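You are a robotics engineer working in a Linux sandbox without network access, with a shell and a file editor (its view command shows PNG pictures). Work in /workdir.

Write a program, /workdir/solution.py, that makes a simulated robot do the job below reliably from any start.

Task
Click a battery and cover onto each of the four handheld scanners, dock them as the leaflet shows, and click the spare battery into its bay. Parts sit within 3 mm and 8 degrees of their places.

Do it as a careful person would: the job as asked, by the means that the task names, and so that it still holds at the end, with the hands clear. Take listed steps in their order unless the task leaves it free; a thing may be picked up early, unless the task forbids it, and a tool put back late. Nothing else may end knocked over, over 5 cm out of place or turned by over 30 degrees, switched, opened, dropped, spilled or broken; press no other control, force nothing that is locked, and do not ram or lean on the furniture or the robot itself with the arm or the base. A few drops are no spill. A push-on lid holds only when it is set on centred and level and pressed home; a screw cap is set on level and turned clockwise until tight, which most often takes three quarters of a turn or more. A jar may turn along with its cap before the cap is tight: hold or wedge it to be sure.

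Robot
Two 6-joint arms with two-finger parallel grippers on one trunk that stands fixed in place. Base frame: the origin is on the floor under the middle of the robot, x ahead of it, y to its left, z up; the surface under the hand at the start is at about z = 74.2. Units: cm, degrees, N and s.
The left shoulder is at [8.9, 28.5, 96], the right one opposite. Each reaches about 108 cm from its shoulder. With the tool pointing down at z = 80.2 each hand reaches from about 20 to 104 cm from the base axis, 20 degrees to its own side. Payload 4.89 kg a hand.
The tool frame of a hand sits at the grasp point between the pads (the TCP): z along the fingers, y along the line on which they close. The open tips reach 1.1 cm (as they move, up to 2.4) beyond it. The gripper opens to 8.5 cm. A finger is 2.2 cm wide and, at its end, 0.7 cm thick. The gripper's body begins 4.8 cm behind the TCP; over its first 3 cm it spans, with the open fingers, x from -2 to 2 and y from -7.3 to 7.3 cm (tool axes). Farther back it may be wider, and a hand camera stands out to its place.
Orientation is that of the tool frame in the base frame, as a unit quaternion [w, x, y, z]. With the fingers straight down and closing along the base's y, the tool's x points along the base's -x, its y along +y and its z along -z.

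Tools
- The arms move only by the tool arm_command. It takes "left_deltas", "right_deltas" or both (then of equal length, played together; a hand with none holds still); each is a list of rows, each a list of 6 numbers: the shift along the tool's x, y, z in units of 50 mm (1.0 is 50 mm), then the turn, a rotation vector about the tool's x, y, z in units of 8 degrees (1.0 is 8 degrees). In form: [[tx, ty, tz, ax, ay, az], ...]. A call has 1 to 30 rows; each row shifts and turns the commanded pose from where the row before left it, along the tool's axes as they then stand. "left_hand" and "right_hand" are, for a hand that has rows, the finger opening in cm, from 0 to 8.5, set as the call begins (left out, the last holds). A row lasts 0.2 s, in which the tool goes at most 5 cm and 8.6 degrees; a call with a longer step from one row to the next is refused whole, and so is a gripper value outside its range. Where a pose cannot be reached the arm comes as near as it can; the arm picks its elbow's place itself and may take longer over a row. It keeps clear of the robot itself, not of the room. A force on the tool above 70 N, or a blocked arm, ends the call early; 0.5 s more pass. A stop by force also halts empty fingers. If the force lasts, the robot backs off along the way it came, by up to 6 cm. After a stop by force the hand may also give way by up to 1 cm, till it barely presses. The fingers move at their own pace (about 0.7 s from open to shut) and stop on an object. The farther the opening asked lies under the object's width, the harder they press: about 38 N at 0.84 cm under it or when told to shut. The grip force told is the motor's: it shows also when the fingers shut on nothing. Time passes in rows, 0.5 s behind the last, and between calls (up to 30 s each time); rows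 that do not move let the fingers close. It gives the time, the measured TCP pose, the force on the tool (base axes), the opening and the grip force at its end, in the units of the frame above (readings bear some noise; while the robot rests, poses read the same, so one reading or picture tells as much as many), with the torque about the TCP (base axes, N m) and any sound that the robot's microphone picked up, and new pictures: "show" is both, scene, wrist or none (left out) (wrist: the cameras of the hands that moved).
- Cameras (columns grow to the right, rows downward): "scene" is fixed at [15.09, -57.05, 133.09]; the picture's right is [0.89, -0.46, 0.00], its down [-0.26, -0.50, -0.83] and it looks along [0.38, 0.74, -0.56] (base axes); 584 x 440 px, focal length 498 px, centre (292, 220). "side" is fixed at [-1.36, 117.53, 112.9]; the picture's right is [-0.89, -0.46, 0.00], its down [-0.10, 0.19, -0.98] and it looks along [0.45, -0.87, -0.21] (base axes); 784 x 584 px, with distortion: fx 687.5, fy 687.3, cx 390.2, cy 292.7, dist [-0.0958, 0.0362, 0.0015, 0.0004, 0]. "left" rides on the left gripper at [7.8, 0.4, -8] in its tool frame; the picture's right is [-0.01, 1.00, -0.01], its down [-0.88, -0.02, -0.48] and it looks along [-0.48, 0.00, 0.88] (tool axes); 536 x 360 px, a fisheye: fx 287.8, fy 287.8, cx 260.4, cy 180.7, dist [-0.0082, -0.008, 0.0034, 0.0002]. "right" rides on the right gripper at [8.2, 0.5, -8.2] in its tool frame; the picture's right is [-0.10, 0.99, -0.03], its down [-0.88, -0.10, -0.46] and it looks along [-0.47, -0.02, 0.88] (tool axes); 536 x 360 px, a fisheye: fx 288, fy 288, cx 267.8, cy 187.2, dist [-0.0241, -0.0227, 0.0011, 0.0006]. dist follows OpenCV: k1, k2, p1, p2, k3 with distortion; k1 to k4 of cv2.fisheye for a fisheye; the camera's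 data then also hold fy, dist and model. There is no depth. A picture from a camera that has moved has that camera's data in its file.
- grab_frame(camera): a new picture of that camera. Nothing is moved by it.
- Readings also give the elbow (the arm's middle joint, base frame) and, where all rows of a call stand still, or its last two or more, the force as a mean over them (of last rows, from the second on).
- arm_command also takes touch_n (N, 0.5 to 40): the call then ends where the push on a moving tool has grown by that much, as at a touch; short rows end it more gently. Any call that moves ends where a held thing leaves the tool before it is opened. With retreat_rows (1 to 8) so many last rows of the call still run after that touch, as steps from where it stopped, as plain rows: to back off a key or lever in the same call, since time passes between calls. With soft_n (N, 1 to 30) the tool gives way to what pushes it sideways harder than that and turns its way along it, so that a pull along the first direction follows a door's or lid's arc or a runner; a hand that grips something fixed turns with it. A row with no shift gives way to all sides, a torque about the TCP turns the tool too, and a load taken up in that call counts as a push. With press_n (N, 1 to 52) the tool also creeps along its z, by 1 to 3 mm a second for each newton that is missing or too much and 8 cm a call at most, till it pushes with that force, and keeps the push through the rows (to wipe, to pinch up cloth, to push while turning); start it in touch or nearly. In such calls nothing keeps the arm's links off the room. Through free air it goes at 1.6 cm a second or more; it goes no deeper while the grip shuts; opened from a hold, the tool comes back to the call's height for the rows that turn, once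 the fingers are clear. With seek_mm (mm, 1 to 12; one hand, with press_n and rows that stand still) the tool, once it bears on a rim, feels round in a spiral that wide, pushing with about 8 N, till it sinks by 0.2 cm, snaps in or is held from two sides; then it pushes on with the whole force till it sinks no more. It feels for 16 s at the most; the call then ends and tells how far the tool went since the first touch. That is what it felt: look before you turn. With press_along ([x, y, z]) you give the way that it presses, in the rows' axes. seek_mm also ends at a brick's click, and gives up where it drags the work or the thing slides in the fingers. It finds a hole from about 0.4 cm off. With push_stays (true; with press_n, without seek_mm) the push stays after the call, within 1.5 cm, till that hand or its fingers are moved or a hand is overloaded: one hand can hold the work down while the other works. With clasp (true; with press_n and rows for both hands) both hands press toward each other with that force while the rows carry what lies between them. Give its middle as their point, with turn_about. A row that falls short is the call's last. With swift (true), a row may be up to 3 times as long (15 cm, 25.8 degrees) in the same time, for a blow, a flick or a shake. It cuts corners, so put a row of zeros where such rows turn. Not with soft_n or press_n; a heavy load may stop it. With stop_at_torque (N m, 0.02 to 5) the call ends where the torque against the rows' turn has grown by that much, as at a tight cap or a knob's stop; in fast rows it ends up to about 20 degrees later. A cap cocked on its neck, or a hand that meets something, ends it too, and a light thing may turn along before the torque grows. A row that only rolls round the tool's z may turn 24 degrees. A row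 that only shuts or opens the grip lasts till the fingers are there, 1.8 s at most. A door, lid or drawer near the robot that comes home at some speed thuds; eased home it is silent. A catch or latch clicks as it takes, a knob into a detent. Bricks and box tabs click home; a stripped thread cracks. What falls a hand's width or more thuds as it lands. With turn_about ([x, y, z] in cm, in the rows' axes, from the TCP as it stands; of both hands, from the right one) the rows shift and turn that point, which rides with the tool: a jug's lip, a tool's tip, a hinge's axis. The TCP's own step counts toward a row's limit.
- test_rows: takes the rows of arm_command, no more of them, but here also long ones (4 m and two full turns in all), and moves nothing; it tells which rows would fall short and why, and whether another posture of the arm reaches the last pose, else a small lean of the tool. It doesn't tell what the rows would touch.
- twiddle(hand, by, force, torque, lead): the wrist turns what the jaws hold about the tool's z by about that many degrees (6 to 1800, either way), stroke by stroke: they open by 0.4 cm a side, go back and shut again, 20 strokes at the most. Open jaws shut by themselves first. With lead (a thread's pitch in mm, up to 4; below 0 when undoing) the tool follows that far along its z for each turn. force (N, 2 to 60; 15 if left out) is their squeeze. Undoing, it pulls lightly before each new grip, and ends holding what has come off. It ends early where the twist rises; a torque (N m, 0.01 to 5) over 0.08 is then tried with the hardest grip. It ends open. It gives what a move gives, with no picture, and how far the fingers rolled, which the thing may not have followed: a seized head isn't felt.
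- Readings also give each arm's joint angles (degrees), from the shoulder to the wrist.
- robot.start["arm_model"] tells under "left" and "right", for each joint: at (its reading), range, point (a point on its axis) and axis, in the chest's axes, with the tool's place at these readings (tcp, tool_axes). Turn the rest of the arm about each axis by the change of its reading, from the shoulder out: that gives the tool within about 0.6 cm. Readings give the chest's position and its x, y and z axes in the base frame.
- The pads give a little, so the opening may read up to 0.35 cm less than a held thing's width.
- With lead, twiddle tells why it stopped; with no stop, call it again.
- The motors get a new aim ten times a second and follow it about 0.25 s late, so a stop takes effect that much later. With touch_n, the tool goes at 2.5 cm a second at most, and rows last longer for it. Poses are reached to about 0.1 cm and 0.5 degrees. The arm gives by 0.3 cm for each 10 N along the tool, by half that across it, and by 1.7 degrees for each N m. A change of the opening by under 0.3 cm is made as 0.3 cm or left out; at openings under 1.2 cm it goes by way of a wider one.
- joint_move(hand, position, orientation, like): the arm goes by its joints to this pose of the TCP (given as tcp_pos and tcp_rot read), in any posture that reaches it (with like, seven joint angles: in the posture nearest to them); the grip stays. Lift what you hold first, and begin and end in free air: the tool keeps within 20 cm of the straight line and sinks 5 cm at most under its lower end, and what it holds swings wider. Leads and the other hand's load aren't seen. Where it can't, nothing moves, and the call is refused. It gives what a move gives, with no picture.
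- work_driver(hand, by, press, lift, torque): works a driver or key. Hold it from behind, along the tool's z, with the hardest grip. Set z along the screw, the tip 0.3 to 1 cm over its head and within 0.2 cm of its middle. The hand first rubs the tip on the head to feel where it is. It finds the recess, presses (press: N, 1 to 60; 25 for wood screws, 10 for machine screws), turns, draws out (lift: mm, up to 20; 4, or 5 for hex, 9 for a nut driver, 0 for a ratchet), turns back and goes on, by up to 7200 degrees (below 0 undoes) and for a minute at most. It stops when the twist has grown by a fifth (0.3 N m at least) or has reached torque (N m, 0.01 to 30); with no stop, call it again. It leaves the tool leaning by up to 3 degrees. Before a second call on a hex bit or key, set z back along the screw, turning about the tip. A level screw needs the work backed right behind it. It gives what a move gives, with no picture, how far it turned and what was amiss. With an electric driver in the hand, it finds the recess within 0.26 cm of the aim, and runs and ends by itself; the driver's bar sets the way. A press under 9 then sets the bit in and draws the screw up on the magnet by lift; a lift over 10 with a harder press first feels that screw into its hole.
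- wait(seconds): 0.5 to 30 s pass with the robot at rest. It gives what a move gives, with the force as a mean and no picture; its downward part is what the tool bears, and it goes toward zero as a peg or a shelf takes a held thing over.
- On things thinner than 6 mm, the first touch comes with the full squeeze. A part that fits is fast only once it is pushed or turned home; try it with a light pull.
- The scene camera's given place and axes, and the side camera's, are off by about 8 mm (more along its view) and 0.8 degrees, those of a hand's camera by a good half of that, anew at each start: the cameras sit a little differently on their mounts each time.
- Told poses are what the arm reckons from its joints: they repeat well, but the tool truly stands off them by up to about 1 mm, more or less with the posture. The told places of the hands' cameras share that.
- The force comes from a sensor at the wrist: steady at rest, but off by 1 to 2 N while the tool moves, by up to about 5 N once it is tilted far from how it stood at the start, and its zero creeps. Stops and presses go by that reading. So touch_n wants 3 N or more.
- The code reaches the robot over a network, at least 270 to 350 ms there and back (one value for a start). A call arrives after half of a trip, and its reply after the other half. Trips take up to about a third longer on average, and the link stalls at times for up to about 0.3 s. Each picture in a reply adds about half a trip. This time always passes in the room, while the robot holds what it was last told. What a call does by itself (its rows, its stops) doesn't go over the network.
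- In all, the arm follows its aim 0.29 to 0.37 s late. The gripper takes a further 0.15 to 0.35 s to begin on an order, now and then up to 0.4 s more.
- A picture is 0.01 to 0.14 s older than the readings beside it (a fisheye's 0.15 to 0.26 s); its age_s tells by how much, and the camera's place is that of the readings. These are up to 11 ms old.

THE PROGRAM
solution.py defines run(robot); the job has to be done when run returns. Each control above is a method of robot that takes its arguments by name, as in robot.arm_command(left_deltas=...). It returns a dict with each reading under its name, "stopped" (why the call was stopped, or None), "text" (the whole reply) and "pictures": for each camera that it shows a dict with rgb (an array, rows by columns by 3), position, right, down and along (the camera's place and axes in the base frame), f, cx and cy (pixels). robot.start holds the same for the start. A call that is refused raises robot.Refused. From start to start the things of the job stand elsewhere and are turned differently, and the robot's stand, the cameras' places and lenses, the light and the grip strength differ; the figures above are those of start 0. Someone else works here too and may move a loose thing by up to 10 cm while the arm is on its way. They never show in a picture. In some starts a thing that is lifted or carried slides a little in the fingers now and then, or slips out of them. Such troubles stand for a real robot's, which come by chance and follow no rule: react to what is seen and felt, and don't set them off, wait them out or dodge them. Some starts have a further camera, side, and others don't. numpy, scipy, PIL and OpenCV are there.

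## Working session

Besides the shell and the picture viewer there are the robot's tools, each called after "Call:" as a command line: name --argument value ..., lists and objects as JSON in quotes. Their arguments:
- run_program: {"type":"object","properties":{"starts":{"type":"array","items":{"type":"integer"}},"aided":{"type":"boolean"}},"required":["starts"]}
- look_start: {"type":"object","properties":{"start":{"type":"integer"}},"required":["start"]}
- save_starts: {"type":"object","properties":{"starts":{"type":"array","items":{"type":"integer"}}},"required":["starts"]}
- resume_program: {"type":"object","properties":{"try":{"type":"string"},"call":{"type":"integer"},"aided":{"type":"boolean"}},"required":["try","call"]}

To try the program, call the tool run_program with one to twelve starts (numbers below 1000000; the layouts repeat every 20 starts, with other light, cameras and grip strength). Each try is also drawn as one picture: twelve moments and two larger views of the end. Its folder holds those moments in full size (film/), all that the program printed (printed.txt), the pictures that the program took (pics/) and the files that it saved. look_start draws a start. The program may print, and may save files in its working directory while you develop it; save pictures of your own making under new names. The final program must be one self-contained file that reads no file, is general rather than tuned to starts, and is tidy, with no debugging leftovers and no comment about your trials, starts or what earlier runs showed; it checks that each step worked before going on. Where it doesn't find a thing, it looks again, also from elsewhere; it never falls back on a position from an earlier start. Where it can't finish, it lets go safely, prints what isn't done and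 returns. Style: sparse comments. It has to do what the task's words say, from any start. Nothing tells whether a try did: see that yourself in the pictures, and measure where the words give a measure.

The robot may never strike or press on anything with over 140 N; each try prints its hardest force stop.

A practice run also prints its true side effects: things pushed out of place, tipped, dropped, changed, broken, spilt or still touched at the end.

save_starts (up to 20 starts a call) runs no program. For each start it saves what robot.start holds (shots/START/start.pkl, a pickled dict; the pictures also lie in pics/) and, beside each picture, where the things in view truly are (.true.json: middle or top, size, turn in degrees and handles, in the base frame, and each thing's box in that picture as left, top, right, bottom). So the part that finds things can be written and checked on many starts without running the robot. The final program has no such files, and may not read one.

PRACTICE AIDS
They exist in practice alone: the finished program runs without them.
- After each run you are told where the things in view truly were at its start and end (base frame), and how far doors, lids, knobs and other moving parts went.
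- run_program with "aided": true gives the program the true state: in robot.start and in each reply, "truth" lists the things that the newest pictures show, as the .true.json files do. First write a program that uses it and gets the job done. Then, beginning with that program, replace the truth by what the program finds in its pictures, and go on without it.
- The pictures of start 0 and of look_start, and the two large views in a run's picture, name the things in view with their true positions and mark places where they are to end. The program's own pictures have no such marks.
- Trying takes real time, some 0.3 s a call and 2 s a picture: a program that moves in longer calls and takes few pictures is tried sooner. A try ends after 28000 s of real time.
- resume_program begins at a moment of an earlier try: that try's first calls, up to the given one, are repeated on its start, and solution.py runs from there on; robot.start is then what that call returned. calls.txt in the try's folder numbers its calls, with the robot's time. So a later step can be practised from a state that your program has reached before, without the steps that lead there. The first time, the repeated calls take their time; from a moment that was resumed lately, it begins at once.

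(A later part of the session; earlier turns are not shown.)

```bash
cd /workdir/dev && ls && wc -l src/*.py && cat src/0_head.py src/1_shapes.py
```

```text
base.py
calib0.py
cam0.py
collect1.py
crop.py
debug.py
ed.py
ex1.py
ex2.py
ex3.py
ex4.py
ex5.py
ex6.py
ex7.py
ex8.py
ex9.py
layouts.py
log.txt
meas.py
meas2.py
mk.sh
montage.py
off.py
r23.sh
r8.sh
rect.py
res.py
sets.py
src
sv.py
t1.py
t10.py
t11.py
t12.py
t13.py
t14.py
t15.py
t15b.py
t16.py
t17.py
t18.py
t19.py
t2.py
t20.py
t21.py
t22.py
t23.py
t3.py
t4.py
t5.py
t6.py
t7.py
t8.py
t9.py
   61 src/0_head.py
  183 src/1_shapes.py
  242 src/2_vision.py
  211 src/3_scene.py
  238 src/4_arm.py
  528 src/5_job.py
 1463 total
"""Fit a battery and a cover to four scanners, dock them, and stow the spare battery.

Units are cm and degrees; poses are 4 x 4 matrices in the robot's base frame.
"""
import itertools

import cv2
import numpy as np
from scipy.optimize import linear_sum_assignment
from scipy.spatial.distance import cdist
from scipy.spatial.transform import Rotation

inv, norm = np.linalg.inv, np.linalg.norm
UP = np.array([0.0, 0.0, 1.0])


class Trouble(Exception):
    """A step did not work out; the job looks again and takes it up anew."""


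def frame(x=0.0, y=0.0, z=0.0, yaw=0.0, pitch=0.0, roll=0.0):
    pose = np.eye(4)
    pose[:3, :3] = Rotation.from_euler("ZYX", [yaw, pitch, roll], degrees=True).as_matrix()
    pose[:3, 3] = x, y, z
    return pose


def twist(step):
    """Pose of a shift (cm) and a rotation vector (rad)."""
    pose = np.eye(4)
    pose[:3, :3] = cv2.Rodrigues(np.array(step[3:6], float))[0]
    pose[:3, 3] = step[:3]
    return pose


def apply(pose, points):
    return np.asarray(points, float) @ pose[:3, :3].T + pose[:3, 3]


def unit(v):
    return v / (norm(v, axis=-1, keepdims=True) + 1e-12)


def heading(pose):
    return np.degrees(np.arctan2(pose[1, 0], pose[0, 0]))


def turn_between(a, b):
    return np.degrees(cv2.Rodrigues(a[:3, :3].T @ b[:3, :3])[0].ravel())


def askew(a, b):
    """The angle between the lengths of two things, whichever way round they lie."""
    return np.degrees(np.arccos(min(abs(a[:3, 1] @ b[:3, 1]), 1.0)))


def apart(a, b):
    return norm(a[:3, 3] - b[:3, 3])


DOWN = frame(pitch=180)


# ---------------------------------------------------------------- what the things look like

YELLOW = np.array([0.5, 0.5, -1.0])
TEAL = np.array([-1.0, 0.5, 0.5])
BRIGHT = np.array([0.3, 0.5, 0.2])
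GREEN = np.array([-0.7, 1.0, -0.3])
GREEN_BLUE = np.array([0.0, 0.6, 0.4])
AXES = np.eye(3)


class Shape:
    """A rigid kind of thing: solid blocks, visible edges and a template seen from above.

    Its frame lies in the middle of the underside, with z up and y along its length.
    """

    def __init__(self, name, size, tint, symmetric=True):
        self.name, self.size, self.tint, self.symmetric = name, np.array(size), tint, symmetric
        self.kind, self.blocks, self.marks, self.patches = self, [], [], []

    def carrying(self, part, seat):
        """This shape with a part in its bay (an offset without a turn)."""
        both = Shape(self.name, self.size, self.tint, self.symmetric)
        both.kind, shift = self, seat[:3, 3]
        both.blocks = self.blocks + [(centre + shift, half) for centre, half in part.blocks]
        centre, half = both.blocks[-1]
        both.marks = [m for m in self.marks if (abs(m[:3] - centre) > half).any()]
        both.marks += [[*(m[:3] + shift), *m[3:]] for m in part.marks]
        both.patches = self.patches + [(shift, part.size, 0.0)]
        return both

    @property
    def core(self):
        """The blocks that can hide the shape's own edges."""
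        centre, half = self.blocks[0]
        return [(centre, half - 0.3)] + self.blocks[1:]

    def block(self, low, high):
        low, high = np.array(low, float), np.array(high, float)
        self.blocks.append(((low + high) / 2, (high - low) / 2))

    def edge(self, a, b, face, out, tint, weight=1.0, detail=9.0, radius=None, line=False):
        """An edge across which `tint` falls toward `out`; with a radius, only on the outline."""
        a, b = np.array(a, float), np.array(b, float)
        count = int(np.clip(norm(b - a) / 0.45, 2, 18))
        for t in (np.arange(count) + 0.5) / count:
            self.marks.append([*(a + (b - a) * t), *unit(b - a), *face, *out, *tint,
                               weight, detail, -1 if radius is None else radius, line])

    def body(self, radius, weight=1.0, in_shade=0.25, foot=0.0):
        half = (self.size - foot * UP) / 2
        self.block(half * (-1, -1, 0), self.size * (0.5, 0.5, 1))
        for k, s, t in itertools.product(range(3), (-1, 1), (-1, 1)):
            face, out = s * AXES[k - 1], t * AXES[k - 2]
            middle = (half[2] + foot) * UP + (face + out) * (half - radius)
            span = AXES[k] * (half[k] - radius - 0.15)
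            shaded = min(face[2], out[2]) < 0 or k == 2
            self.edge(middle - span, middle + span, face, out, self.tint,
                      weight * (in_shade if shaded else 1.0), radius=radius)

    def panel(self, centre, size, tint, face=UP, level=None, **how):
        """A rectangle on a face in which `tint` is higher than around it."""
        centre, sides = np.array(centre, float), AXES[face == 0]
        for k, s in itertools.product(range(2), (-1, 1)):
            middle = centre + s * sides[k] * size[k] / 2
            span = sides[1 - k] * max(size[1 - k] / 2 - 0.2, 0.1)
            self.edge(middle - span, middle + span, face, s * sides[k], tint, **how)
        if level is not None:
            self.patches.append((centre, size, level))

    def brackets(self, centre, tint, inset=0.0, **how):
        """The four corner walls of a battery bay."""
        for sx, sy in itertools.product((-1, 1), repeat=2):
            corner = np.array(centre) + (sx * (2.1 - inset), sy * (3.1 - inset), 0)
            for k, out in ((0, sy * AXES[1]), (1, sx * AXES[0])):
                back = -(sx, sy)[k] * AXES[k]
                self.edge(corner + 0.25 * back, corner + 1.3 * back, UP, out, tint, **how)

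    def template(self, scale, surround):
        margin = 0.9
        xs, ys = (np.arange(-n, n + 1) / scale for n in ((self.size[:2] / 2 + margin) * scale).astype(int))
        image = np.full((len(ys), len(xs)), surround, np.float32)
        for centre, size, level in [((0, 0), self.size, 1.0)] + self.patches:
            inside = [np.clip((size[k] / 2 - abs(v - centre[k])) * scale + 0.5, 0, 1)
                      for k, v in enumerate((xs, ys))]
            image += np.outer(inside[1], inside[0]) * (level - image)
        return image


SCANNER_BAY = frame(0, 0.65, 1.88)
SPARE_BAY = frame(0, -2.9, 1.6)
POCKETS = [frame(x, 3.4, 1.4) for x in (-13.2, -4.4, 4.4, 13.2)]
DOCKED = [pocket @ frame(0, -0.93, 7.35, yaw=180, roll=90) for pocket in POCKETS]


def battery_shape():
    shape = Shape("battery", (3.6, 5.6, 1.3), YELLOW)
    shape.body(0.1, weight=0.6)
    for y in (-1.8, 0, 1.8):
        shape.panel((0, y, 1.32), (2.8, 0.6), -BRIGHT, level=0.0, detail=0.6)
    return shape


def cover_shape():
    shape = Shape("cover", (4.74, 6.74, 1.63), -BRIGHT)
    shape.body(0.05)
    for y in (-1.2, -0.6, 0, 0.6, 1.2):
        shape.panel((0, y, 1.69), (3.0, 0.25), -2.5 * BRIGHT, detail=0.25, weight=1.5 if abs(y) > 1 else 0.5)
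    return shape


def scanner_shape():
    shape = Shape("scanner", (5.6, 14.7, 1.88), TEAL, symmetric=False)
    shape.body(0.3, foot=0.1)
    shape.panel((0, 5.95, 1.9), (4.2, 1.8), -GREEN_BLUE, level=0.2, detail=0.6)
    shape.patches.append((SCANNER_BAY[:3, 3], (4.2, 6.2), 0.2))
    shape.brackets((0, 0.65, 2.1), -GREEN_BLUE, detail=0.7)
    shape.panel((0, 7.4, 1.1), (3.65, 1.1), -TEAL, face=AXES[1], detail=0.9)
    shape.panel((0, -1.78, 0), (1.9, 0.85), YELLOW, face=-UP, detail=0.85, weight=2.0)
    shape.panel((0, 0.03, 0.1), (4.87, 13.05), -TEAL, face=-UP, detail=0.4)
    return shape


def dock_shape():
    shape = Shape("dock", (35.9, 12.6, 1.6), -BRIGHT, symmetric=False)
    shape.body(0.35, in_shade=0.05)
    shape.brackets((0, -2.9, 1.69), 2 * YELLOW, inset=0.13, line=True, weight=3.0)
    for pocket in POCKETS:
        x, y, z = pocket[:3, 3]
        shape.block((x - 3.6, y - 1.85, z), (x + 3.6, y + 1.85, 4.2))
        shape.panel((x, y, 4.25), (6.84, 3.27), 3 * BRIGHT, line=True, detail=0.45)
        shape.panel((x, 0.6, 1.68), (0.48, 0.48), GREEN, detail=0.4, weight=0.5)
        shape.patches.append(((x, y), (6.4, 2.6), 1.3))
    shape.patches += [((-6, -3.2), (5.6, 2.3), 0.6), ((10, -3.2), (9.3, 2.3), 0.6)]
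    return shape


BATTERY, COVER, SCANNER, DOCK = battery_shape(), cover_shape(), scanner_shape(), dock_shape()
LOADED, COVERED = SCANNER.carrying(BATTERY, SCANNER_BAY), SCANNER.carrying(COVER, SCANNER_BAY)
STOCKED = DOCK.carrying(BATTERY, SPARE_BAY)
WANTED = {DOCK: 1, SCANNER: 4, BATTERY: 5, COVER: 4}


def tip_depth(opening):
    """How far the fingertips reach beyond the TCP."""
    return np.sqrt(33.05 - (opening / 2 - 0.55) ** 2) - 3.3


def gripper_blocks(opening):
    tip, inner = tip_depth(opening), opening / 2
    hand = Shape("gripper", (0, 0, 0), None)
    for s in (-1, 1):
        for half, y0, y1, z0, z1 in ((1.15, 0, 1.0, 1.6, 0), (1.15, 0, 1.7, 3.8, 1.6),
                                     (2.0, -0.3, 2.6, 5.2, 3.8), (2.0, -1.2, 4.4, 7.2, 5.2)):
            ys = sorted((s * (inner + y0), s * (inner + y1)))
            hand.block((-half, ys[0], tip - z0), (half, ys[1], tip - z1))
    hand.block((-3.8, -7.3, -16), (3.8, 7.3, -5.6))
    return hand.blocks


class Solids:
    """Oriented boxes, for clearance and line-of-sight questions."""

    def __init__(self, placed):
        boxes = [(pose[:3, :3], apply(pose, centre), half) for pose, blocks in placed for centre, half in blocks]
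        self.axes, self.centres, self.halves = (np.array(column) for column in zip(*boxes))

    def local(self, points):
        return (points[None] - self.centres[:, None]) @ self.axes

    def distance(self, points):
        q = abs(self.local(points)) - self.halves[:, None]
        return (norm(np.maximum(q, 0), axis=2) + np.minimum(q.max(2), 0)).min(0)

    def hide(self, eye, points):
        start = self.local(eye[None])
        way = self.local(points) - start + 1e-9
        half = self.halves[:, None] - 0.06
        a, b = (-half - start) / way, (half - start) / way
        enter, leave = np.minimum(a, b).max(2), np.maximum(a, b).min(2)
        return ((enter < leave) & (leave > 0) & (enter < 1 - 0.25 / norm(points - eye, axis=1))).any(0)
```

```bash
cd /workdir/dev && cat src/2_vision.py
```

```text
# ---------------------------------------------------------------- seeing

FLAT = (0, 1, 5)


def camera_pose(picture):
    u, _, v = np.linalg.svd(np.column_stack([picture[k] for k in ("right", "down", "along")]))
    pose = frame(*picture["position"])
    pose[:3, :3] = u @ v
    return pose


class View:
    """One picture of a hand's fisheye camera."""

    def __init__(self, picture, hand, tool, opening):
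        self.hand, self.tool, self.opening = hand, tool, opening
        self.image = cv2.GaussianBlur(np.asarray(picture["rgb"], np.float32), (0, 0), 0.7)
        self.told = camera_pose(picture)
        self.focal = np.array([picture["f"], picture.get("fy", picture["f"])])
        self.centre = np.array([picture["cx"], picture["cy"]])
        self.lens = [*picture["dist"][3::-1], 1.0]

    @property
    def pose(self):
        return self.told @ twist(self.hand.mount_error)

    def pixels(self, q):
        r = np.hypot(q[..., 0], q[..., 1]) + 1e-9
        angle = np.arctan2(r, q[..., 2])
        return q[..., :2] * (angle * np.polyval(self.lens, angle ** 2) / r)[..., None] * self.focal + self.centre

    def project(self, points):
        return self.pixels(apply(inv(self.pose), points))

    def frames(self, points, border=4):
        q = apply(inv(self.pose), points)
        uv = self.pixels(q)
        limit = np.array(self.image.shape[1::-1]) - border
        return ((uv > border) & (uv < limit)).all(-1) & (unit(q)[..., 2] > 0.62)

    def sample(self, uv):
        uv = uv.astype(np.float32)
        return cv2.remap(self.image, uv[..., 0], uv[..., 1], cv2.INTER_LINEAR, borderMode=cv2.BORDER_REPLICATE)

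    def solids(self, placed=()):
        return Solids([(self.tool, gripper_blocks(self.opening)), *placed])

    def colours(self, grid, placed=()):
        """The colours at a grid of points, and where they can be seen."""
        seen = self.frames(grid)
        coarse = grid[::3, ::3]
        hidden = self.solids(placed).hide(self.pose[:3, 3], coarse.reshape(-1, 3)).reshape(coarse.shape[:2])
        hidden = cv2.dilate(hidden.astype(np.uint8), np.ones((2, 2))).repeat(3, 0).repeat(3, 1)
        return self.sample(self.project(grid)), seen & (hidden[:grid.shape[0], :grid.shape[1]] == 0)


class Edges:
    """The edges of a shape that a view ought to show, and the picture's response across them."""

    def __init__(self, view, shape, pose, solids, reach):
        marks = np.array(shape.marks)
        points, along, face, out, tint = (marks[:, k:k + 3] for k in range(0, 15, 3))
        weight, detail, radius, line = marks[:, 15:].T
        self.view, self.pose = view, pose
        camera = inv(view.pose) @ pose
        eye = inv(camera)[:3, 3]
        sight = unit(eye - points)
        across = unit(np.cross(along, sight))
        outline = radius >= 0
        if pose[2, 2] < 0.9:
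            weight = np.where(outline, 0.8, weight)
        across *= np.sign((across * (out + face * outline[:, None])).sum(1))[:, None]
        points = points + across * np.maximum(radius, 0)[:, None]
        facing, beside = (sight * face).sum(1), (sight * out).sum(1)
        scale = view.focal[0] / norm(eye - points, axis=1)
        keep = np.where(outline, facing * beside < 0, facing > 0.25)
        keep &= detail * scale * np.where(outline, 1, abs((across * out).sum(1))) > 2.6
        total = weight[keep].sum()
        world = apply(pose, points)
        keep &= view.frames(world) & ~solids.hide(view.pose[:3, 3], world)
        self.shown = weight[keep].sum() / max(total, 1e-6)
        self.points, self.weight, self.line = points[keep], weight[keep], line[keep] > 0
        if keep.sum() < 8:
            self.shown = 0.0
            return
        self.scale = np.median(scale[keep])

        def shift(step):
            return (view.pixels(apply(camera, self.points + 1e-3 * step)) - self.uv) / 1e-3

        self.uv = view.pixels(apply(camera, self.points))
        tangent = unit(shift(along[keep]))
        self.normal = tangent[:, ::-1] * (1, -1)
        self.normal *= np.sign((self.normal * shift(across[keep])).sum(1))[:, None]
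        motions = [*AXES, *(np.cross(axis, self.points) for axis in AXES)]
        self.slopes = np.column_stack([(shift(m) * self.normal).sum(1) for m in motions])
        self.reach = int(reach * self.scale) + 5
        steps = np.arange(-self.reach - 2, self.reach + 3)[None, :, None] * self.normal[:, None] + self.uv[:, None]
        colour = sum(view.sample(steps + k * tangent[:, None]) for k in (-1.5, 0, 1.5)) / 3
        level = (colour * tint[keep][:, None]).sum(2)
        fall = (level[:, 1:-3] - level[:, 3:-1]) / 2
        ridge = (2 * level[:, 2:-2] - level[:, :-4] - level[:, 4:]) / 4
        self.response = np.where(self.line[:, None], ridge, fall)

    def best_step(self, free, spans):
        """Exhaustive search for the small motion that lays the edges on the picture's."""
        slopes = self.slopes[:, free]
        counts = np.clip(spans * np.percentile(abs(slopes), 85, axis=0) / 1.5, 1, 10).astype(int) + 1
        steps = np.array(list(itertools.product(*(np.linspace(-s, s, 2 * n + 1) for s, n in zip(spans, counts)))))
        merit = np.maximum(self.response, 0)
        merit = cv2.GaussianBlur(merit / (merit + 10), (5, 1), 0.8)
        index = np.clip(np.rint(steps @ slopes.T).astype(int) + self.reach, 0, 2 * self.reach)
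        return steps[np.argmax(merit[np.arange(len(merit)), index] @ self.weight)]

    def offsets(self, within):
        """For each mark, the distance (px) to the picture's edge; NaN where there is none."""
        r = self.response
        peak = (r[:, 1:-1] >= r[:, :-2]) & (r[:, 1:-1] > r[:, 2:])
        place = np.arange(1 - self.reach, self.reach)
        merit = np.where(peak & (abs(place) <= within), r[:, 1:-1], 0)
        k = merit.argmax(1)
        a, b, c = (r[np.arange(len(r)), k + i] for i in range(3))
        strong = (merit.max(1) > 2.5) & (b > 0.4 * r[:, self.reach - 4:self.reach + 5].max(1))
        return np.where(strong, place[k] + 0.5 * (a - c) / np.minimum(a - 2 * b + c, -1e-6), np.nan)


def fit(views, shape, pose, free=FLAT, slack=(1.0, 8.0), placed=()):
    """Refine a pose, searching its first three `free` motions within `slack` (cm, degrees).

    Returns the pose, the share of edges that agree with it, and the share that is in sight.
    """
    free = list(free)
    spans = np.array([slack[0] if k < 3 else np.radians(slack[1]) for k in free])
    solids = [view.solids(placed) for view in views]

    def moved(step):
        full = np.zeros(6)
        full[free[:len(step)]] = step
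        return pose @ twist(full)

    def edges(reach):
        found = (Edges(view, shape, pose, s, reach) for view, s in zip(views, solids))
        return [e for e in found if e.shown > 0]

    for share in (1.0, 0.25):
        found = edges(share * (1.5 * slack[0] + np.radians(slack[1]) * shape.size.max() / 2))
        if found:
            pose = moved(max(found, key=lambda e: e.shown * e.scale).best_step(free[:3], share * spans[:3]))
    for within in (4, 3, 2, 2)[len(free) == 3:]:
        found = edges(0)
        if not found:
            return pose, 0.0, 0.0
        offset = np.concatenate([e.offsets(within) for e in found])
        slopes = np.vstack([e.slopes[:, free] for e in found])
        weight = np.concatenate([e.weight for e in found])
        hit, offset, step = np.isfinite(offset), np.nan_to_num(offset), np.zeros(len(free))
        for _ in range(5):
            w = weight * hit / (1 + ((offset - slopes @ step) / 0.8) ** 2)
            step = np.linalg.solve(slopes.T * w @ slopes + np.diag(0.3 / spans ** 2), slopes.T @ (w * offset))
        pose = moved(step)
    tolerance = np.concatenate([np.full(len(e.weight), 0.8 + 0.03 * e.scale) for e in found])
    agree = hit & (abs(offset - slopes @ step) < tolerance)
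    return pose, weight[agree].sum() / weight.sum(), max(e.shown for e in found)


def level_grid(centre, radius, scale, z):
    steps = np.arange(-int(radius * scale), int(radius * scale) + 1) / scale
    x, y = np.meshgrid(centre[0] + steps, centre[1] + steps)
    return np.dstack([x, y, np.full_like(x, z)])


def spot(view, shape, bench, centre, radius):
    """Rough poses at which the picture, seen from above, is like the shape lying on the bench."""
    scale, turn, surround, floor, guesses = {
        DOCK: (1.5, 4, 0.0, 0.35, 2), SCANNER: (2, 10, -0.2, 0.55, 1),
        BATTERY: (3.5, 12, 0.3, 0.5, 1), COVER: (2, 12, 0.0, 0.45, 24)}[shape.kind]
    grid = level_grid(centre, radius, scale, bench + 0.85 * shape.size[2])
    colour, seen = view.colours(grid)
    if seen.sum() < 50:
        return []
    level = (colour @ shape.tint).astype(np.float32)
    level[~seen] = np.median(level[seen])
    grain = 5 * (np.indices(level.shape).sum(0) % 2 * 2 - 1).astype(np.float32)
    template = shape.template(scale, surround)
    middle, found = len(grid) // 2, []
    for yaw in range(0, 180 if shape.symmetric else 360, turn):
        warp = cv2.getRotationMatrix2D((middle, middle), yaw, 1)
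        turned = cv2.warpAffine(level, warp, level.shape, borderMode=cv2.BORDER_REPLICATE)
        match = cv2.matchTemplate(turned + grain, template, cv2.TM_CCOEFF_NORMED)
        for v, u in np.argwhere((match > floor) & (match == cv2.dilate(match, np.ones((5, 5))))):
            x, y = (np.array([u, v]) + np.array(template.shape[::-1]) // 2 - middle) / scale
            found.append((match[v, u], frame(*centre[:2], bench, yaw) @ frame(x, y)))
    kept = []
    for likeness, pose in sorted(found, key=lambda f: -f[0]):
        rivals = [other for _, other in kept if apart(pose, other) < 0.7 * shape.size[:2].min()]
        if len(rivals) < guesses and all(askew(pose, other) > 6 or apart(pose, other) > 1.2 for other in rivals):
            kept.append((likeness, pose))
    return kept


def calibrate(views, scene):
    """Adjust the cameras' mounts, the bench's height and the things' places until all views agree."""
    things, hands = scene.things, list({view.hand.name: view.hand for view in views}.values())
    count = 6 * len(hands) + 1 + 3 * len(things)
    for slack in ((1.8, 5), (0.6, 2), (0.3, 1), (0.3, 1)):
        rows, misses, weights = [], [], []
        for view, (k, thing) in itertools.product(views, enumerate(things)):
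            placed = [(t.pose, t.shape.core if t is thing else t.shape.blocks) for t in things]
            pose, support, shown = fit([view], thing.shape, thing.pose, slack=slack, placed=placed)
            if support < 0.55 or shown < 0.35:
                continue
            edges = Edges(view, thing.shape, pose, view.solids(placed), 0)
            if edges.shown == 0:
                continue
            offset, camera, gap = edges.offsets(2), inv(pose) @ view.pose, inv(pose) @ thing.pose
            turn, first = camera[:3, :3], 6 * hands.index(view.hand)
            carried = np.block([[turn, np.cross(camera[:3, 3], turn.T).T], [np.zeros((3, 3)), turn]])
            row = np.zeros((len(offset), count))
            row[:, first:first + 6] = -edges.slopes @ carried
            row[:, -1] = edges.slopes[:, 2]
            row[:, 6 * len(hands) + 3 * k + np.arange(3)] = edges.slopes[:, FLAT]
            rows.append(row)
            gap = np.r_[gap[:3, 3], np.radians(turn_between(np.eye(4), gap))]
            misses.append(np.nan_to_num(offset) - edges.slopes @ gap)
            weights.append(edges.weight * np.isfinite(offset))
        if not rows:
            raise Trouble("nothing to calibrate the cameras on")
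        rows, misses, weights = np.vstack(rows), np.concatenate(misses), np.concatenate(weights)
        prior = np.r_[np.tile([4, 4, 4, 1e4, 1e4, 1e4], len(hands)), np.ones(count - 6 * len(hands))]
        w = weights
        for _ in range(8):
            step = np.linalg.solve(rows.T * w @ rows + np.diag(prior), rows.T @ (w * misses))
            w = weights / (1 + ((misses - rows @ step) / 0.7) ** 2)
        for k, hand in enumerate(hands):
            hand.mount_error = hand.mount_error + step[6 * k:6 * k + 6]
        for thing, (x, y, yaw) in zip(things, step[6 * len(hands):-1].reshape(-1, 3)):
            thing.pose = thing.pose @ frame(x, y, step[-1], np.degrees(yaw))
        scene.bench += step[-1]
    scene.calibrated = True
```

```bash
cd /workdir/dev && cat src/3_scene.py src/4_arm.py
```

```text
# ---------------------------------------------------------------- the bench and what is on it

BENCH_GUESS = 74.2
LEAFLET_WIDTH = 42.0


class Thing:
    def __init__(self, shape, pose):
        self.shape, self.pose = shape, pose
        self.pocket = None
        self.held = self.lost = self.pressed = self.upright = False
        self.tried = []


def against_bench(colour, bench_colour):
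    """Brightness, blueness and redness of colours, relative to the bench's own."""
    red, green, blue = np.moveaxis(np.log(colour / bench_colour + 0.08), -1, 0)
    return colour @ BRIGHT / (bench_colour @ BRIGHT), blue - (red + green) / 2, red - green


class Ground:
    """A map of the bench top: where it is bare, and what else stands on it."""

    SCALE, RADIUS = 2, 64

    def __init__(self, views, scene):
        self.z = scene.bench
        self.grid = level_grid(scene.centre + (18, 0, 0), self.RADIUS, self.SCALE, self.z)
        placed = scene.placed()
        gap = Solids(placed).distance(self.grid.reshape(-1, 3) + 0.5 * UP).reshape(self.grid.shape[:2])
        between = (gap > 1.5) & (gap < 5)
        bare, known, low = (np.zeros(gap.shape, bool) for _ in range(3))
        for view in views:
            colour, seen = view.colours(self.grid, placed)
            if (seen & between).sum() < 200:
                continue
            reference = np.median(colour[seen & between], 0)
            bright, blue, red = against_bench(cv2.GaussianBlur(colour, (0, 0), 0.8), reference)
            bare |= seen & (np.hypot(blue, red) < 0.07) & (bright > 0.35)
            known |= seen
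            steep = unit(view.pose[:3, 3] - self.grid)[..., 2] > 0.8
            low |= view.colours(self.grid)[1] & steep & (against_bench(colour, reference)[2] > 0.4)
        self.bare = self.opened(bare, 1.0)
        self.front = self.front_edge()
        depth = apply(inv(self.front), self.grid)[..., 1]
        self.leaflet = self.find_leaflet(np.where(self.bare, 1, -1) * known)
        local = apply(inv(self.leaflet), self.grid)
        leaflet = (abs(local[..., 0]) < LEAFLET_WIDTH / 2 + 1) & (local[..., 1] > -1)
        foreign = ~self.bare & (gap > np.where(known, 0.8, 3.0)) & (depth > 1) & ~leaflet
        tall = self.opened(foreign, 7.5)
        low = self.opened(foreign, 3.6) | low & (gap > 0.4) & (depth > 0) & ~leaflet
        self.clutter = [(self.distance_to(tall), 8.5), (self.distance_to(low), 1.3)]
        self.room = self.distance_to(tall | low | leaflet | (depth < 0))
        self.plain = ~(foreign | leaflet) & (depth > 0.5)
        self.fixtures = [
            (self.leaflet @ frame(roll=-30), [(np.array([0, 1, 15.0]), np.array([21.5, 1, 15.3]))]),
            (self.leaflet, [(np.array([0, 15, z / 2]), np.array([21.5, 15 - 0.6 * z, z / 2])) for z in (7, 14, 21)]),
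            (self.front, [(np.array([0, np.percentile(depth[self.bare], 99.8) + 12, 0]), np.array([200, 10, 200]))])]

    def opened(self, mask, width):
        size = int(width * self.SCALE) // 2 * 2 + 1
        disc = cv2.getStructuringElement(cv2.MORPH_ELLIPSE, (size, size))
        return cv2.morphologyEx(mask.astype(np.uint8), cv2.MORPH_OPEN, disc) > 0

    def distance_to(self, mask):
        outside, inside = (cv2.distanceTransform(m.astype(np.uint8), cv2.DIST_L2, 5) for m in (~mask, mask))
        return np.clip(outside - inside, -100, 100) / self.SCALE - 0.5 / self.SCALE

    def at(self, layer, points):
        index = np.rint((np.asarray(points)[..., :2] - self.grid[0, 0, :2]) * self.SCALE).astype(int)
        index = np.clip(index, 0, len(self.grid) - 1)
        return layer[index[..., 1], index[..., 0]]

    def front_edge(self):
        """A frame on the bench's near edge, with y pointing across the bench."""
        points = self.grid[self.opened(self.bare, 2.5)]
        best = []
        for yaw in np.arange(-130, -49.0):
            local = apply(frame(yaw=-yaw), points)
            edge = np.percentile(local[:, 1], 0.2)
            spread = np.unique(np.rint(local[abs(local[:, 1] - edge) < 0.8, 0]))
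            best.append((len(spread), yaw, edge))
        _, yaw, edge = max(best)
        return frame(z=self.z, yaw=yaw) @ frame(y=edge - 0.5)

    def find_leaflet(self, evidence):
        """The leaflet's foot: a wide patch that is not bench, with bench before and beside it."""
        s, middle, best = self.SCALE, len(self.grid) // 2, []
        template = np.ones((11 * s + 1, int((LEAFLET_WIDTH + 6) * s) + 1), np.float32)
        template[3 * s:, 3 * s:-3 * s] = -0.6
        for yaw in heading(self.front) + np.arange(-30, 31, 1.5):
            warp = cv2.getRotationMatrix2D((middle, middle), yaw, 1)
            turned = cv2.warpAffine(evidence.astype(np.float32), warp, evidence.shape)
            _, merit, _, (u, v) = cv2.minMaxLoc(cv2.matchTemplate(turned, template, cv2.TM_CCORR))
            best.append((merit, yaw, (u + template.shape[1] // 2 - middle) / s, (v - 0.5 - middle) / s + 3))
        _, yaw, x, y = max(best)
        return frame(*self.grid[middle, middle], yaw) @ frame(x, y)

    def distance(self, points):
        heights = points[:, 2] - self.z
        return np.min([np.maximum(self.at(layer, points), heights - top) for layer, top in self.clutter], 0)


class Scene:
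    def __init__(self):
        self.things, self.ground = [], None
        self.bench, self.calibrated = BENCH_GUESS, False

    @property
    def dock(self):
        return self.all(DOCK)[0]

    @property
    def centre(self):
        return np.median([t.pose[:3, 3] for t in self.all(SCANNER)], 0)

    def all(self, kind):
        return [t for t in self.things if t.shape.kind is kind]

    def lacks(self, kind):
        return len(self.all(kind)) < WANTED[kind]

    def placed(self, *without):
        return [(t.pose, t.shape.blocks) for t in self.things if not t.lost and t not in without]

    def riders(self, thing):
        return [t for t in self.things if t.pocket is not None and thing is self.dock]

    def blockers(self, thing=None, shape=None, pose=None):
        """All that may stand between a camera and a thing of this shape and pose, what it carries included."""
        riders = self.riders(thing)
        own = [(pose, shape.core)] + [(pose @ DOCKED[t.pocket], t.shape.blocks) for t in riders] if shape else []
        return self.placed(thing, *riders) + own + (self.ground.fixtures[:2] if self.ground else [])

    def has_room(self, shape, pose, thing=None):
        inner = apply(pose, [(x, y, 0.5) for x in (-0.3, 0, 0.3) for y in (-0.3, 0, 0.3)] * shape.size)
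        if self.ground and self.ground.at(self.ground.room, pose[:3, 3]) < -3.5:
            return False
        others = self.placed(thing, *self.riders(thing))
        return not others or Solids(others).distance(inner).min() > 0

    def darkness(self, view, pose):
        """How fully this is a dark thing with bench round it (0 to 1), and no print, tape or shadow."""
        free = self.ground.grid[::4, ::4][self.ground.bare[::4, ::4]]
        free = free[view.frames(free)]
        free = free[~view.solids(self.blockers()).hide(view.pose[:3, 3], free)]
        if len(free) < 20:
            return 0.0
        reference = np.median(view.sample(view.project(free)[None])[0], 0)
        angles = np.linspace(0, 2 * np.pi, 48, endpoint=False)
        ring = np.column_stack([np.cos(angles), np.sin(angles), 0 * angles])
        ring /= abs(ring).max(1, keepdims=True)
        points = np.stack([ring * (2.1, 3.1, 0) + 1.7 * UP, ring * (3.9, 4.9, 0) + 0.8 * UP])
        bright, blue, red = against_bench(view.sample(view.project(apply(pose, points))), reference)
        benchlike = (np.hypot(blue[1], red[1]) < 0.11) & (bright[1] > 0.4)
        if benchlike.mean() < 0.25:
            return 0.0
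        around = np.median(bright[1][benchlike])
        return np.mean(bright[0] < min(0.7 * around, (around + np.median(bright[0])) / 2)) ** 3

    def search(self, views, shape, centre=None, radius=48, thing=None):
        """Poses, best first, at which the views show a shape where no other thing is known to be."""
        found = []
        for view in views:
            middle = view.pose[:2, 3] if centre is None else centre
            for likeness, rough in spot(view, shape, self.bench, middle, radius):
                if not self.has_room(shape, rough, thing):
                    continue
                for yaw in (0,) if shape.symmetric else (0, 180):
                    turned = rough @ frame(yaw=yaw)
                    placed = self.blockers(thing, shape, turned)
                    pose, support, shown = fit([view], shape, turned, placed=placed)
                    if support < 0.5 or shown < 0.55:
                        continue
                    if self.calibrated and len(views) > 1:
                        pose, support, _ = fit(views, shape, pose, slack=(0.3, 2), placed=placed)
                    if shape is COVER:
                        support *= self.darkness(view, pose)
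                    if support > 0.4:
                        found.append((support * (likeness * shown) ** 0.5, pose))
        return sorted(found, key=lambda f: -f[0])

    def discover(self, views, shape):
        for merit, pose in self.search(views, shape):
            if self.lacks(shape) and self.has_room(shape, pose):
                self.things.append(Thing(shape, pose))

    def put(self, thing, pose):
        thing.pose, thing.lost = pose, False
        for scanner in self.riders(thing):
            scanner.pose = pose @ DOCKED[scanner.pocket]

    def confirm(self, thing, views):
        """Refit a thing near its known place; False if the views do not show it there."""
        placed = self.blockers(thing, thing.shape, thing.pose)
        pose, support, shown = fit(views, thing.shape, thing.pose, slack=(0.7, 5), placed=placed)
        if support > 0.6 and shown > 0.1:
            self.put(thing, pose)
            return True
        return False

    def find(self, thing, views, radius=None):
        """Search for a thing round its last place, or everywhere."""
        where = (thing.pose[:2, 3], radius + thing.shape.size.max() / 2) if radius else ()
        for merit, pose in self.search(views, thing.shape, *where, thing=thing)[:1]:
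            if merit > 0.45:
                self.put(thing, pose)
                return True
        return False


# ---------------------------------------------------------------- the arms

STILL = [[0.0] * 6] * 3
FLOOR = 5.2  # a hand that stays this far over the bench clears all that lies on it


class Grip:
    """A way to hold a thing: the tool's pose in the thing's frame, and the fingers' play before they shut."""

    def __init__(self, tool, width, play, cost=0.0):
        self.tool, self.width, self.play, self.cost = tool, width, play, cost
        self.opening = min(width + play, 8.5)
        self.free = (1, 2, 3, 0, 5) if abs(tool[0, 1]) > 0.7 else (0, 2, 4, 1, 5)
        self.lean = np.degrees(np.arccos(min(abs(tool[2, 2]), 1.0)))
        self.by_end = abs(tool[1, 2]) > 0.8


def top_grips(shape, yaws, shifts):
    grips = []
    for yaw, shift, lean, play in itertools.product(yaws, shifts, (0, 12, -12, 28, -28), (1.8, 0.9)):
        width = shape.size[0 if yaw % 180 else 1]
        tips = frame(0, shift, 0.35 + 1.1 * abs(np.sin(np.radians(lean))), yaw) @ DOWN @ frame(pitch=lean)
        cost = (lean / 10) ** 2 + 0.3 * abs(shift) + 0.7 * (play < 1) + 1.5 * (yaw % 180 == 0)
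        grips.append(Grip(tips @ frame(z=-tip_depth(width)), width, play, cost))
    return sorted(grips, key=lambda grip: grip.cost)


GRIPS = {BATTERY: top_grips(BATTERY, (90, -90, 0, 180), (0,)), COVER: top_grips(COVER, (90, -90, 0, 180), (0,)),
         SCANNER: top_grips(SCANNER, (90, -90), (0, -2.2, 1.6))}
END_GRIPS = [Grip(frame(0, 5.8, 0.93, roll=90) @ frame(yaw=-90, pitch=-lean) @ frame(z=-0.4, yaw=yaw), 5.6, 1.0,
                  abs(lean - 12) / 12 + yaw / 60) for yaw in (0, 180) for lean in (12, 0, 26, -14)]
PRODS = [Grip(frame(0, 7.35, 1.88 + max(-lean, 0) / 60, roll=90) @ frame(yaw=-90, pitch=-lean)
              @ frame(-1.1, 0, 1 - tip_depth(0), yaw), 0, 0, abs(lean - 12) / 12 + yaw / 60)
         for yaw in (0, 180) for lean in (12, 0, 26, -14)]


def outline(opening, shape=None, grip=None):
    """Balls (x, y, z, radius) in the tool frame that make up a gripper, its camera and what it holds."""
    tip, inner = tip_depth(opening), opening / 2
    balls = [(x, s * (inner + t * (0.7 + 0.5 * h)), tip - h, 0) for s, t, h, x in itertools.product(
        (-1, 1), (0, 1), (0, 0.7, 1.5, 2.3, 3.1, 4), (-1.1, -0.4, 0.4, 1.1))]
    span = max(4.4, inner + 1.2)
    balls += [(0, y, z, 2) for y in np.linspace(-span, span, 7) for z in (-6.4, -8.5)]
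    balls += [(0, 0, z, 4.2) for z in (-11, -15, -18.5)] + [(8.3, 0, -8.5, 2.8), (5, 0, -11, 2)]
    balls += [(-4.7, y, z, 1) for y in (-1, 1) for z in (-9, -11.5, -14)]
    for centre, half in shape.blocks if shape else ():
        points = centre + half * list(itertools.product((-1, 0, 1), np.linspace(-1, 1, 7), (-1, 1)))
        balls += [(*p, 0) for p in apply(inv(grip.tool), points)]
    return np.array(balls)


class Space:
    """What a hand has to keep clear of."""

    def __init__(self, scene, *without, extra=(), balls=None, floor=-1.0):
        self.ground, self.floor, self.balls = scene.ground, scene.bench + floor, balls
        placed = scene.placed(*without, *(t for t in scene.things if t.held)) + list(extra)
        self.solids = Solids(placed + self.ground.fixtures) if self.ground else None

    def clearance(self, balls):
        """The least clearance of each set of balls."""
        points, radii = balls[..., :3].reshape(-1, 3), balls[..., 3].ravel()
        gap = points[:, 2] - self.floor - 1.5 * (radii > 0)
        if self.ground:
            gap = np.minimum(gap, np.minimum(self.solids.distance(points), self.ground.distance(points)))
        if self.balls is not None:
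            gap = np.minimum(gap, (cdist(points, self.balls[:, :3]) - self.balls[:, 3]).min(1))
        return (gap - radii).reshape(balls.shape[:-1]).min(-1)


class Hand:
    """One arm: where it reaches, how it moves, and what it holds."""

    def __init__(self, robot, name):
        self.robot, self.name, self.side = robot, name, 1 if name == "left" else -1
        self.base = np.add(robot.start["chest position"], robot.start["arm_model"][name]["point"][0])
        self.park = frame(42, 55 * self.side, 108) @ DOWN
        self.mount_error = np.zeros(6)
        self.load = self.grip = None
        self.clicked = False
        self.read(robot.start)
        self.camera = inv(self.pose) @ camera_pose(robot.start["pictures"][name])

    def read(self, reply):
        w, x, y, z = reply[self.name + "_tcp_rot"]
        self.pose = frame(*reply[self.name + "_tcp_pos"])
        self.pose[:3, :3] = Rotation.from_quat([x, y, z, w]).as_matrix()
        self.opening = reply[self.name + "_opening"]
        self.force = np.array(reply.get(self.name + "_mean force", reply[self.name + "_wrist_force"]))
        self.clicked = self.clicked or "snap" in str(reply.get("heard"))
        if self.load:
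            self.load.pose = self.pose @ inv(self.grip.tool)

    def hold(self, thing, grip):
        self.load, self.grip, thing.held = thing, grip, True
        thing.pose = self.pose @ inv(grip.tool)

    def forget_load(self):
        self.load.held = False
        self.load = self.grip = None

    def wrist(self, position, axis):
        """The wrist's three joints behind a tool, the tool's x at zero roll, and the normal of the arm's plane."""
        last = position - 24.2 * axis
        dx, dy, _ = np.moveaxis(last - self.base, -1, 0)
        azimuth = np.arctan2(dy, dx) + self.side * np.arcsin(np.minimum(13.4 / np.hypot(dx, dy), 1))
        normal = np.stack([np.sin(azimuth), -np.cos(azimuth), 0 * azimuth], -1)
        link = unit(np.cross(normal, axis))
        return np.stack([last - 10 * link - 12.7 * self.side * normal, last - 10 * link, last], -2), -link, normal

    def roll(self, poses):
        rest = self.wrist(poses[..., :3, 3], poses[..., :3, 2])[1]
        return np.arctan2(-(rest * poses[..., :3, 1]).sum(-1), (rest * poses[..., :3, 0]).sum(-1))

    def leeway(self, poses):
        """How far (about cm) poses lie within the arm's reach; below zero they lie outside."""
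        joints, _, normal = self.wrist(poses[..., :3, 3], poses[..., :3, 2])
        stretch = norm(joints[..., 0, :] - self.base, axis=-1)
        aligned = abs((normal * poses[..., :3, 2]).sum(-1))
        turn = np.degrees(abs(self.roll(poses)))
        return np.min([81.3 - stretch, stretch - 24, (174 - turn) / 6, (0.95 - aligned) * 30], 0)

    def balls(self, poses, local):
        """The balls of an outline and of the wrist, at each of the poses."""
        points = np.einsum("pij,nj->pni", poses[:, :3, :3], local[:, :3]) + poses[:, None, :3, 3]
        points = np.concatenate([points, self.wrist(poses[:, :3, 3], poses[:, :3, 2])[0]], 1)
        return np.dstack([points, np.broadcast_to(np.r_[local[:, 3], 6.5, 6.5, 6.5], points.shape[:2])])

    def outline(self, opening=None):
        return outline(max(self.opening, opening or 0), self.load and self.load.shape, self.grip)

    def line(self, a, b, step):
        """Poses from a (left out) to b, at most `step` cm apart, that keep the last joint within its range."""
        first, last = self.roll(a), self.roll(b)
        turn = np.degrees(abs(last - first) + norm(a[:3, 2] - b[:3, 2]))
        count = int(max(apart(a, b) / step, turn / 7.5)) + 1
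        while True:
            t = np.linspace(0, 1, count + 1)[:, None]
            poses = np.tile(np.eye(4), (count + 1, 1, 1))
            position, axis = a[:3, 3] * (1 - t) + b[:3, 3] * t, unit(a[:3, 2] * (1 - t) + b[:3, 2] * t)
            rest, roll = self.wrist(position, axis)[1], first * (1 - t) + last * t
            x = rest * np.cos(roll) + np.cross(axis, rest) * np.sin(roll)
            poses[:, :3] = np.stack([x, np.cross(axis, x), axis, position], -1)
            cosines = ((poses[1:, :3, :3] * poses[:-1, :3, :3]).sum((1, 2)) - 1) / 2
            if cosines.min() > np.cos(np.radians(8.3)) or count > 200:
                return list(poses[1:])
            count += 1 + count // 8

    def raised(self, pose, z):
        pose = frame(z=max(z - pose[2, 3], 0)) @ pose
        inward = frame(*1.5 * unit((self.base - pose[:3, 3]) * (1, 1, 0)))
        for _ in range(12):
            if self.leeway(pose) < 0.8:
                pose = inward @ pose
        return pose

    def route(self, goal, space, opening=None):
        """The corners of the shortest of a few plain ways to a pose that keeps clear of everything."""
        start, local = self.pose, self.outline(opening)
        heights = space.floor + np.array([12, 20, 29])
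        exits = [[]] + [[self.raised(start, z)] for z in heights] + [[start @ frame(z=-10)]]
        entries = [[]] + [[self.raised(goal, z)] for z in heights]
        entries += [[frame(10 * np.cos(a), 10 * np.sin(a), 1) @ goal] for a in np.arange(8) * np.pi / 4]
        home = [frame(48, 25 * self.side, heights[-1] + 2) @ DOWN]
        ways = [[start, *a, *via, *b, goal] for via in ([], home) for a in exits for b in entries]
        ends = space.clearance(self.balls(np.array([start, goal]), local)) - 0.15
        best = (-1.0, None)
        for way in sorted(ways, key=lambda w: sum(apart(a, b) + 2 for a, b in zip(w, w[1:]))):
            poses = np.array([p for a, b in zip(way, way[1:]) for p in self.line(a, b, 2.0)])
            if self.leeway(poses).min() < min(self.leeway(start), 0.0):
                continue
            gone = norm(poses[:, None, :3, 3] - [start[:3, 3], goal[:3, 3]], axis=-1)
            wanted = np.minimum((ends + 0.1 * gone).min(1), 1.6)
            spare = (space.clearance(self.balls(poses, local)) - wanted).min()
            if spare >= 0:
                return way[1:]
            best = max(best, (spare, way[1:]), key=lambda b: b[0])
        if best[1] is None:
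            raise Trouble(f"the {self.name} hand finds no clear way")
        return best[1]

    def send(self, rows, **how):
        """Play rows; tells whether a touch ended them. A blow or the loss of the load is a Trouble."""
        for k in range(0, len(rows), 30):
            try:
                reply = self.robot.arm_command(**{self.name + "_deltas": rows[k:k + 30]}, **how)
            except self.robot.Refused as refusal:
                raise Trouble(str(refusal))
            self.read(reply)
            if self.load and self.opening < self.grip.width - 0.6:
                thing = self.load
                self.forget_load()
                thing.lost = True
                raise Trouble(f"the {thing.shape.name} slipped out of the {self.name} hand")
            if reply["stopped"]:
                if "touch_n" in how and "as much as was asked" in reply["stopped"]:
                    return True
                raise Trouble(reply["stopped"])
        return False

    def move(self, *corners, opening=None, step=4.0, touch=None):
        """Go through poses in straight lines, halting briefly at each."""
        if self.leeway(corners[-1]) < min(self.leeway(self.pose), 0.0):
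            raise Trouble(f"out of the {self.name} arm's reach")
        poses = [self.pose]
        for corner in corners:
            poses += self.line(poses[-1], corner, step) + [corner]
        rows = [[*map(float, np.r_[(inv(a) @ b)[:3, 3] / 5, turn_between(a, b) / 8])] for a, b in zip(poses, poses[1:])]
        how = {} if opening is None else {self.name + "_hand": float(opening)}
        return self.send(rows, **how, **({"touch_n": touch} if touch else {}))

    def fingers(self, opening):
        self.send(STILL, **{self.name + "_hand": float(opening)})

    def nudge(self, shift):
        self.send([[*map(float, shift @ self.pose[:3, :3] / 15), 0.0, 0.0, 0.0]] * 3 + STILL)

    def push(self, lowest):
        """From a touch, press down ever harder until a click, giving way to side forces; then ease off."""
        rest, aim = self.force, self.pose[:3, 3].copy()
        for _ in range(9):
            felt = self.force - rest
            more = min(13, 61 - norm(felt))
            if self.clicked or more < 3 or self.pose[2, 3] < lowest:
                break
            shift = np.r_[0.024 * felt[:2], -0.036 * more]
            aim += shift
            self.nudge(shift)
        self.nudge(self.pose[:3, 3] - aim)

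    def look(self):
        picture = self.robot.grab_frame(camera=self.name)["pictures"][self.name]
        self.pose = camera_pose(picture) @ inv(self.camera)
        if self.load:
            self.load.pose = self.pose @ inv(self.grip.tool)
        return View(picture, self, self.pose, self.opening)
```

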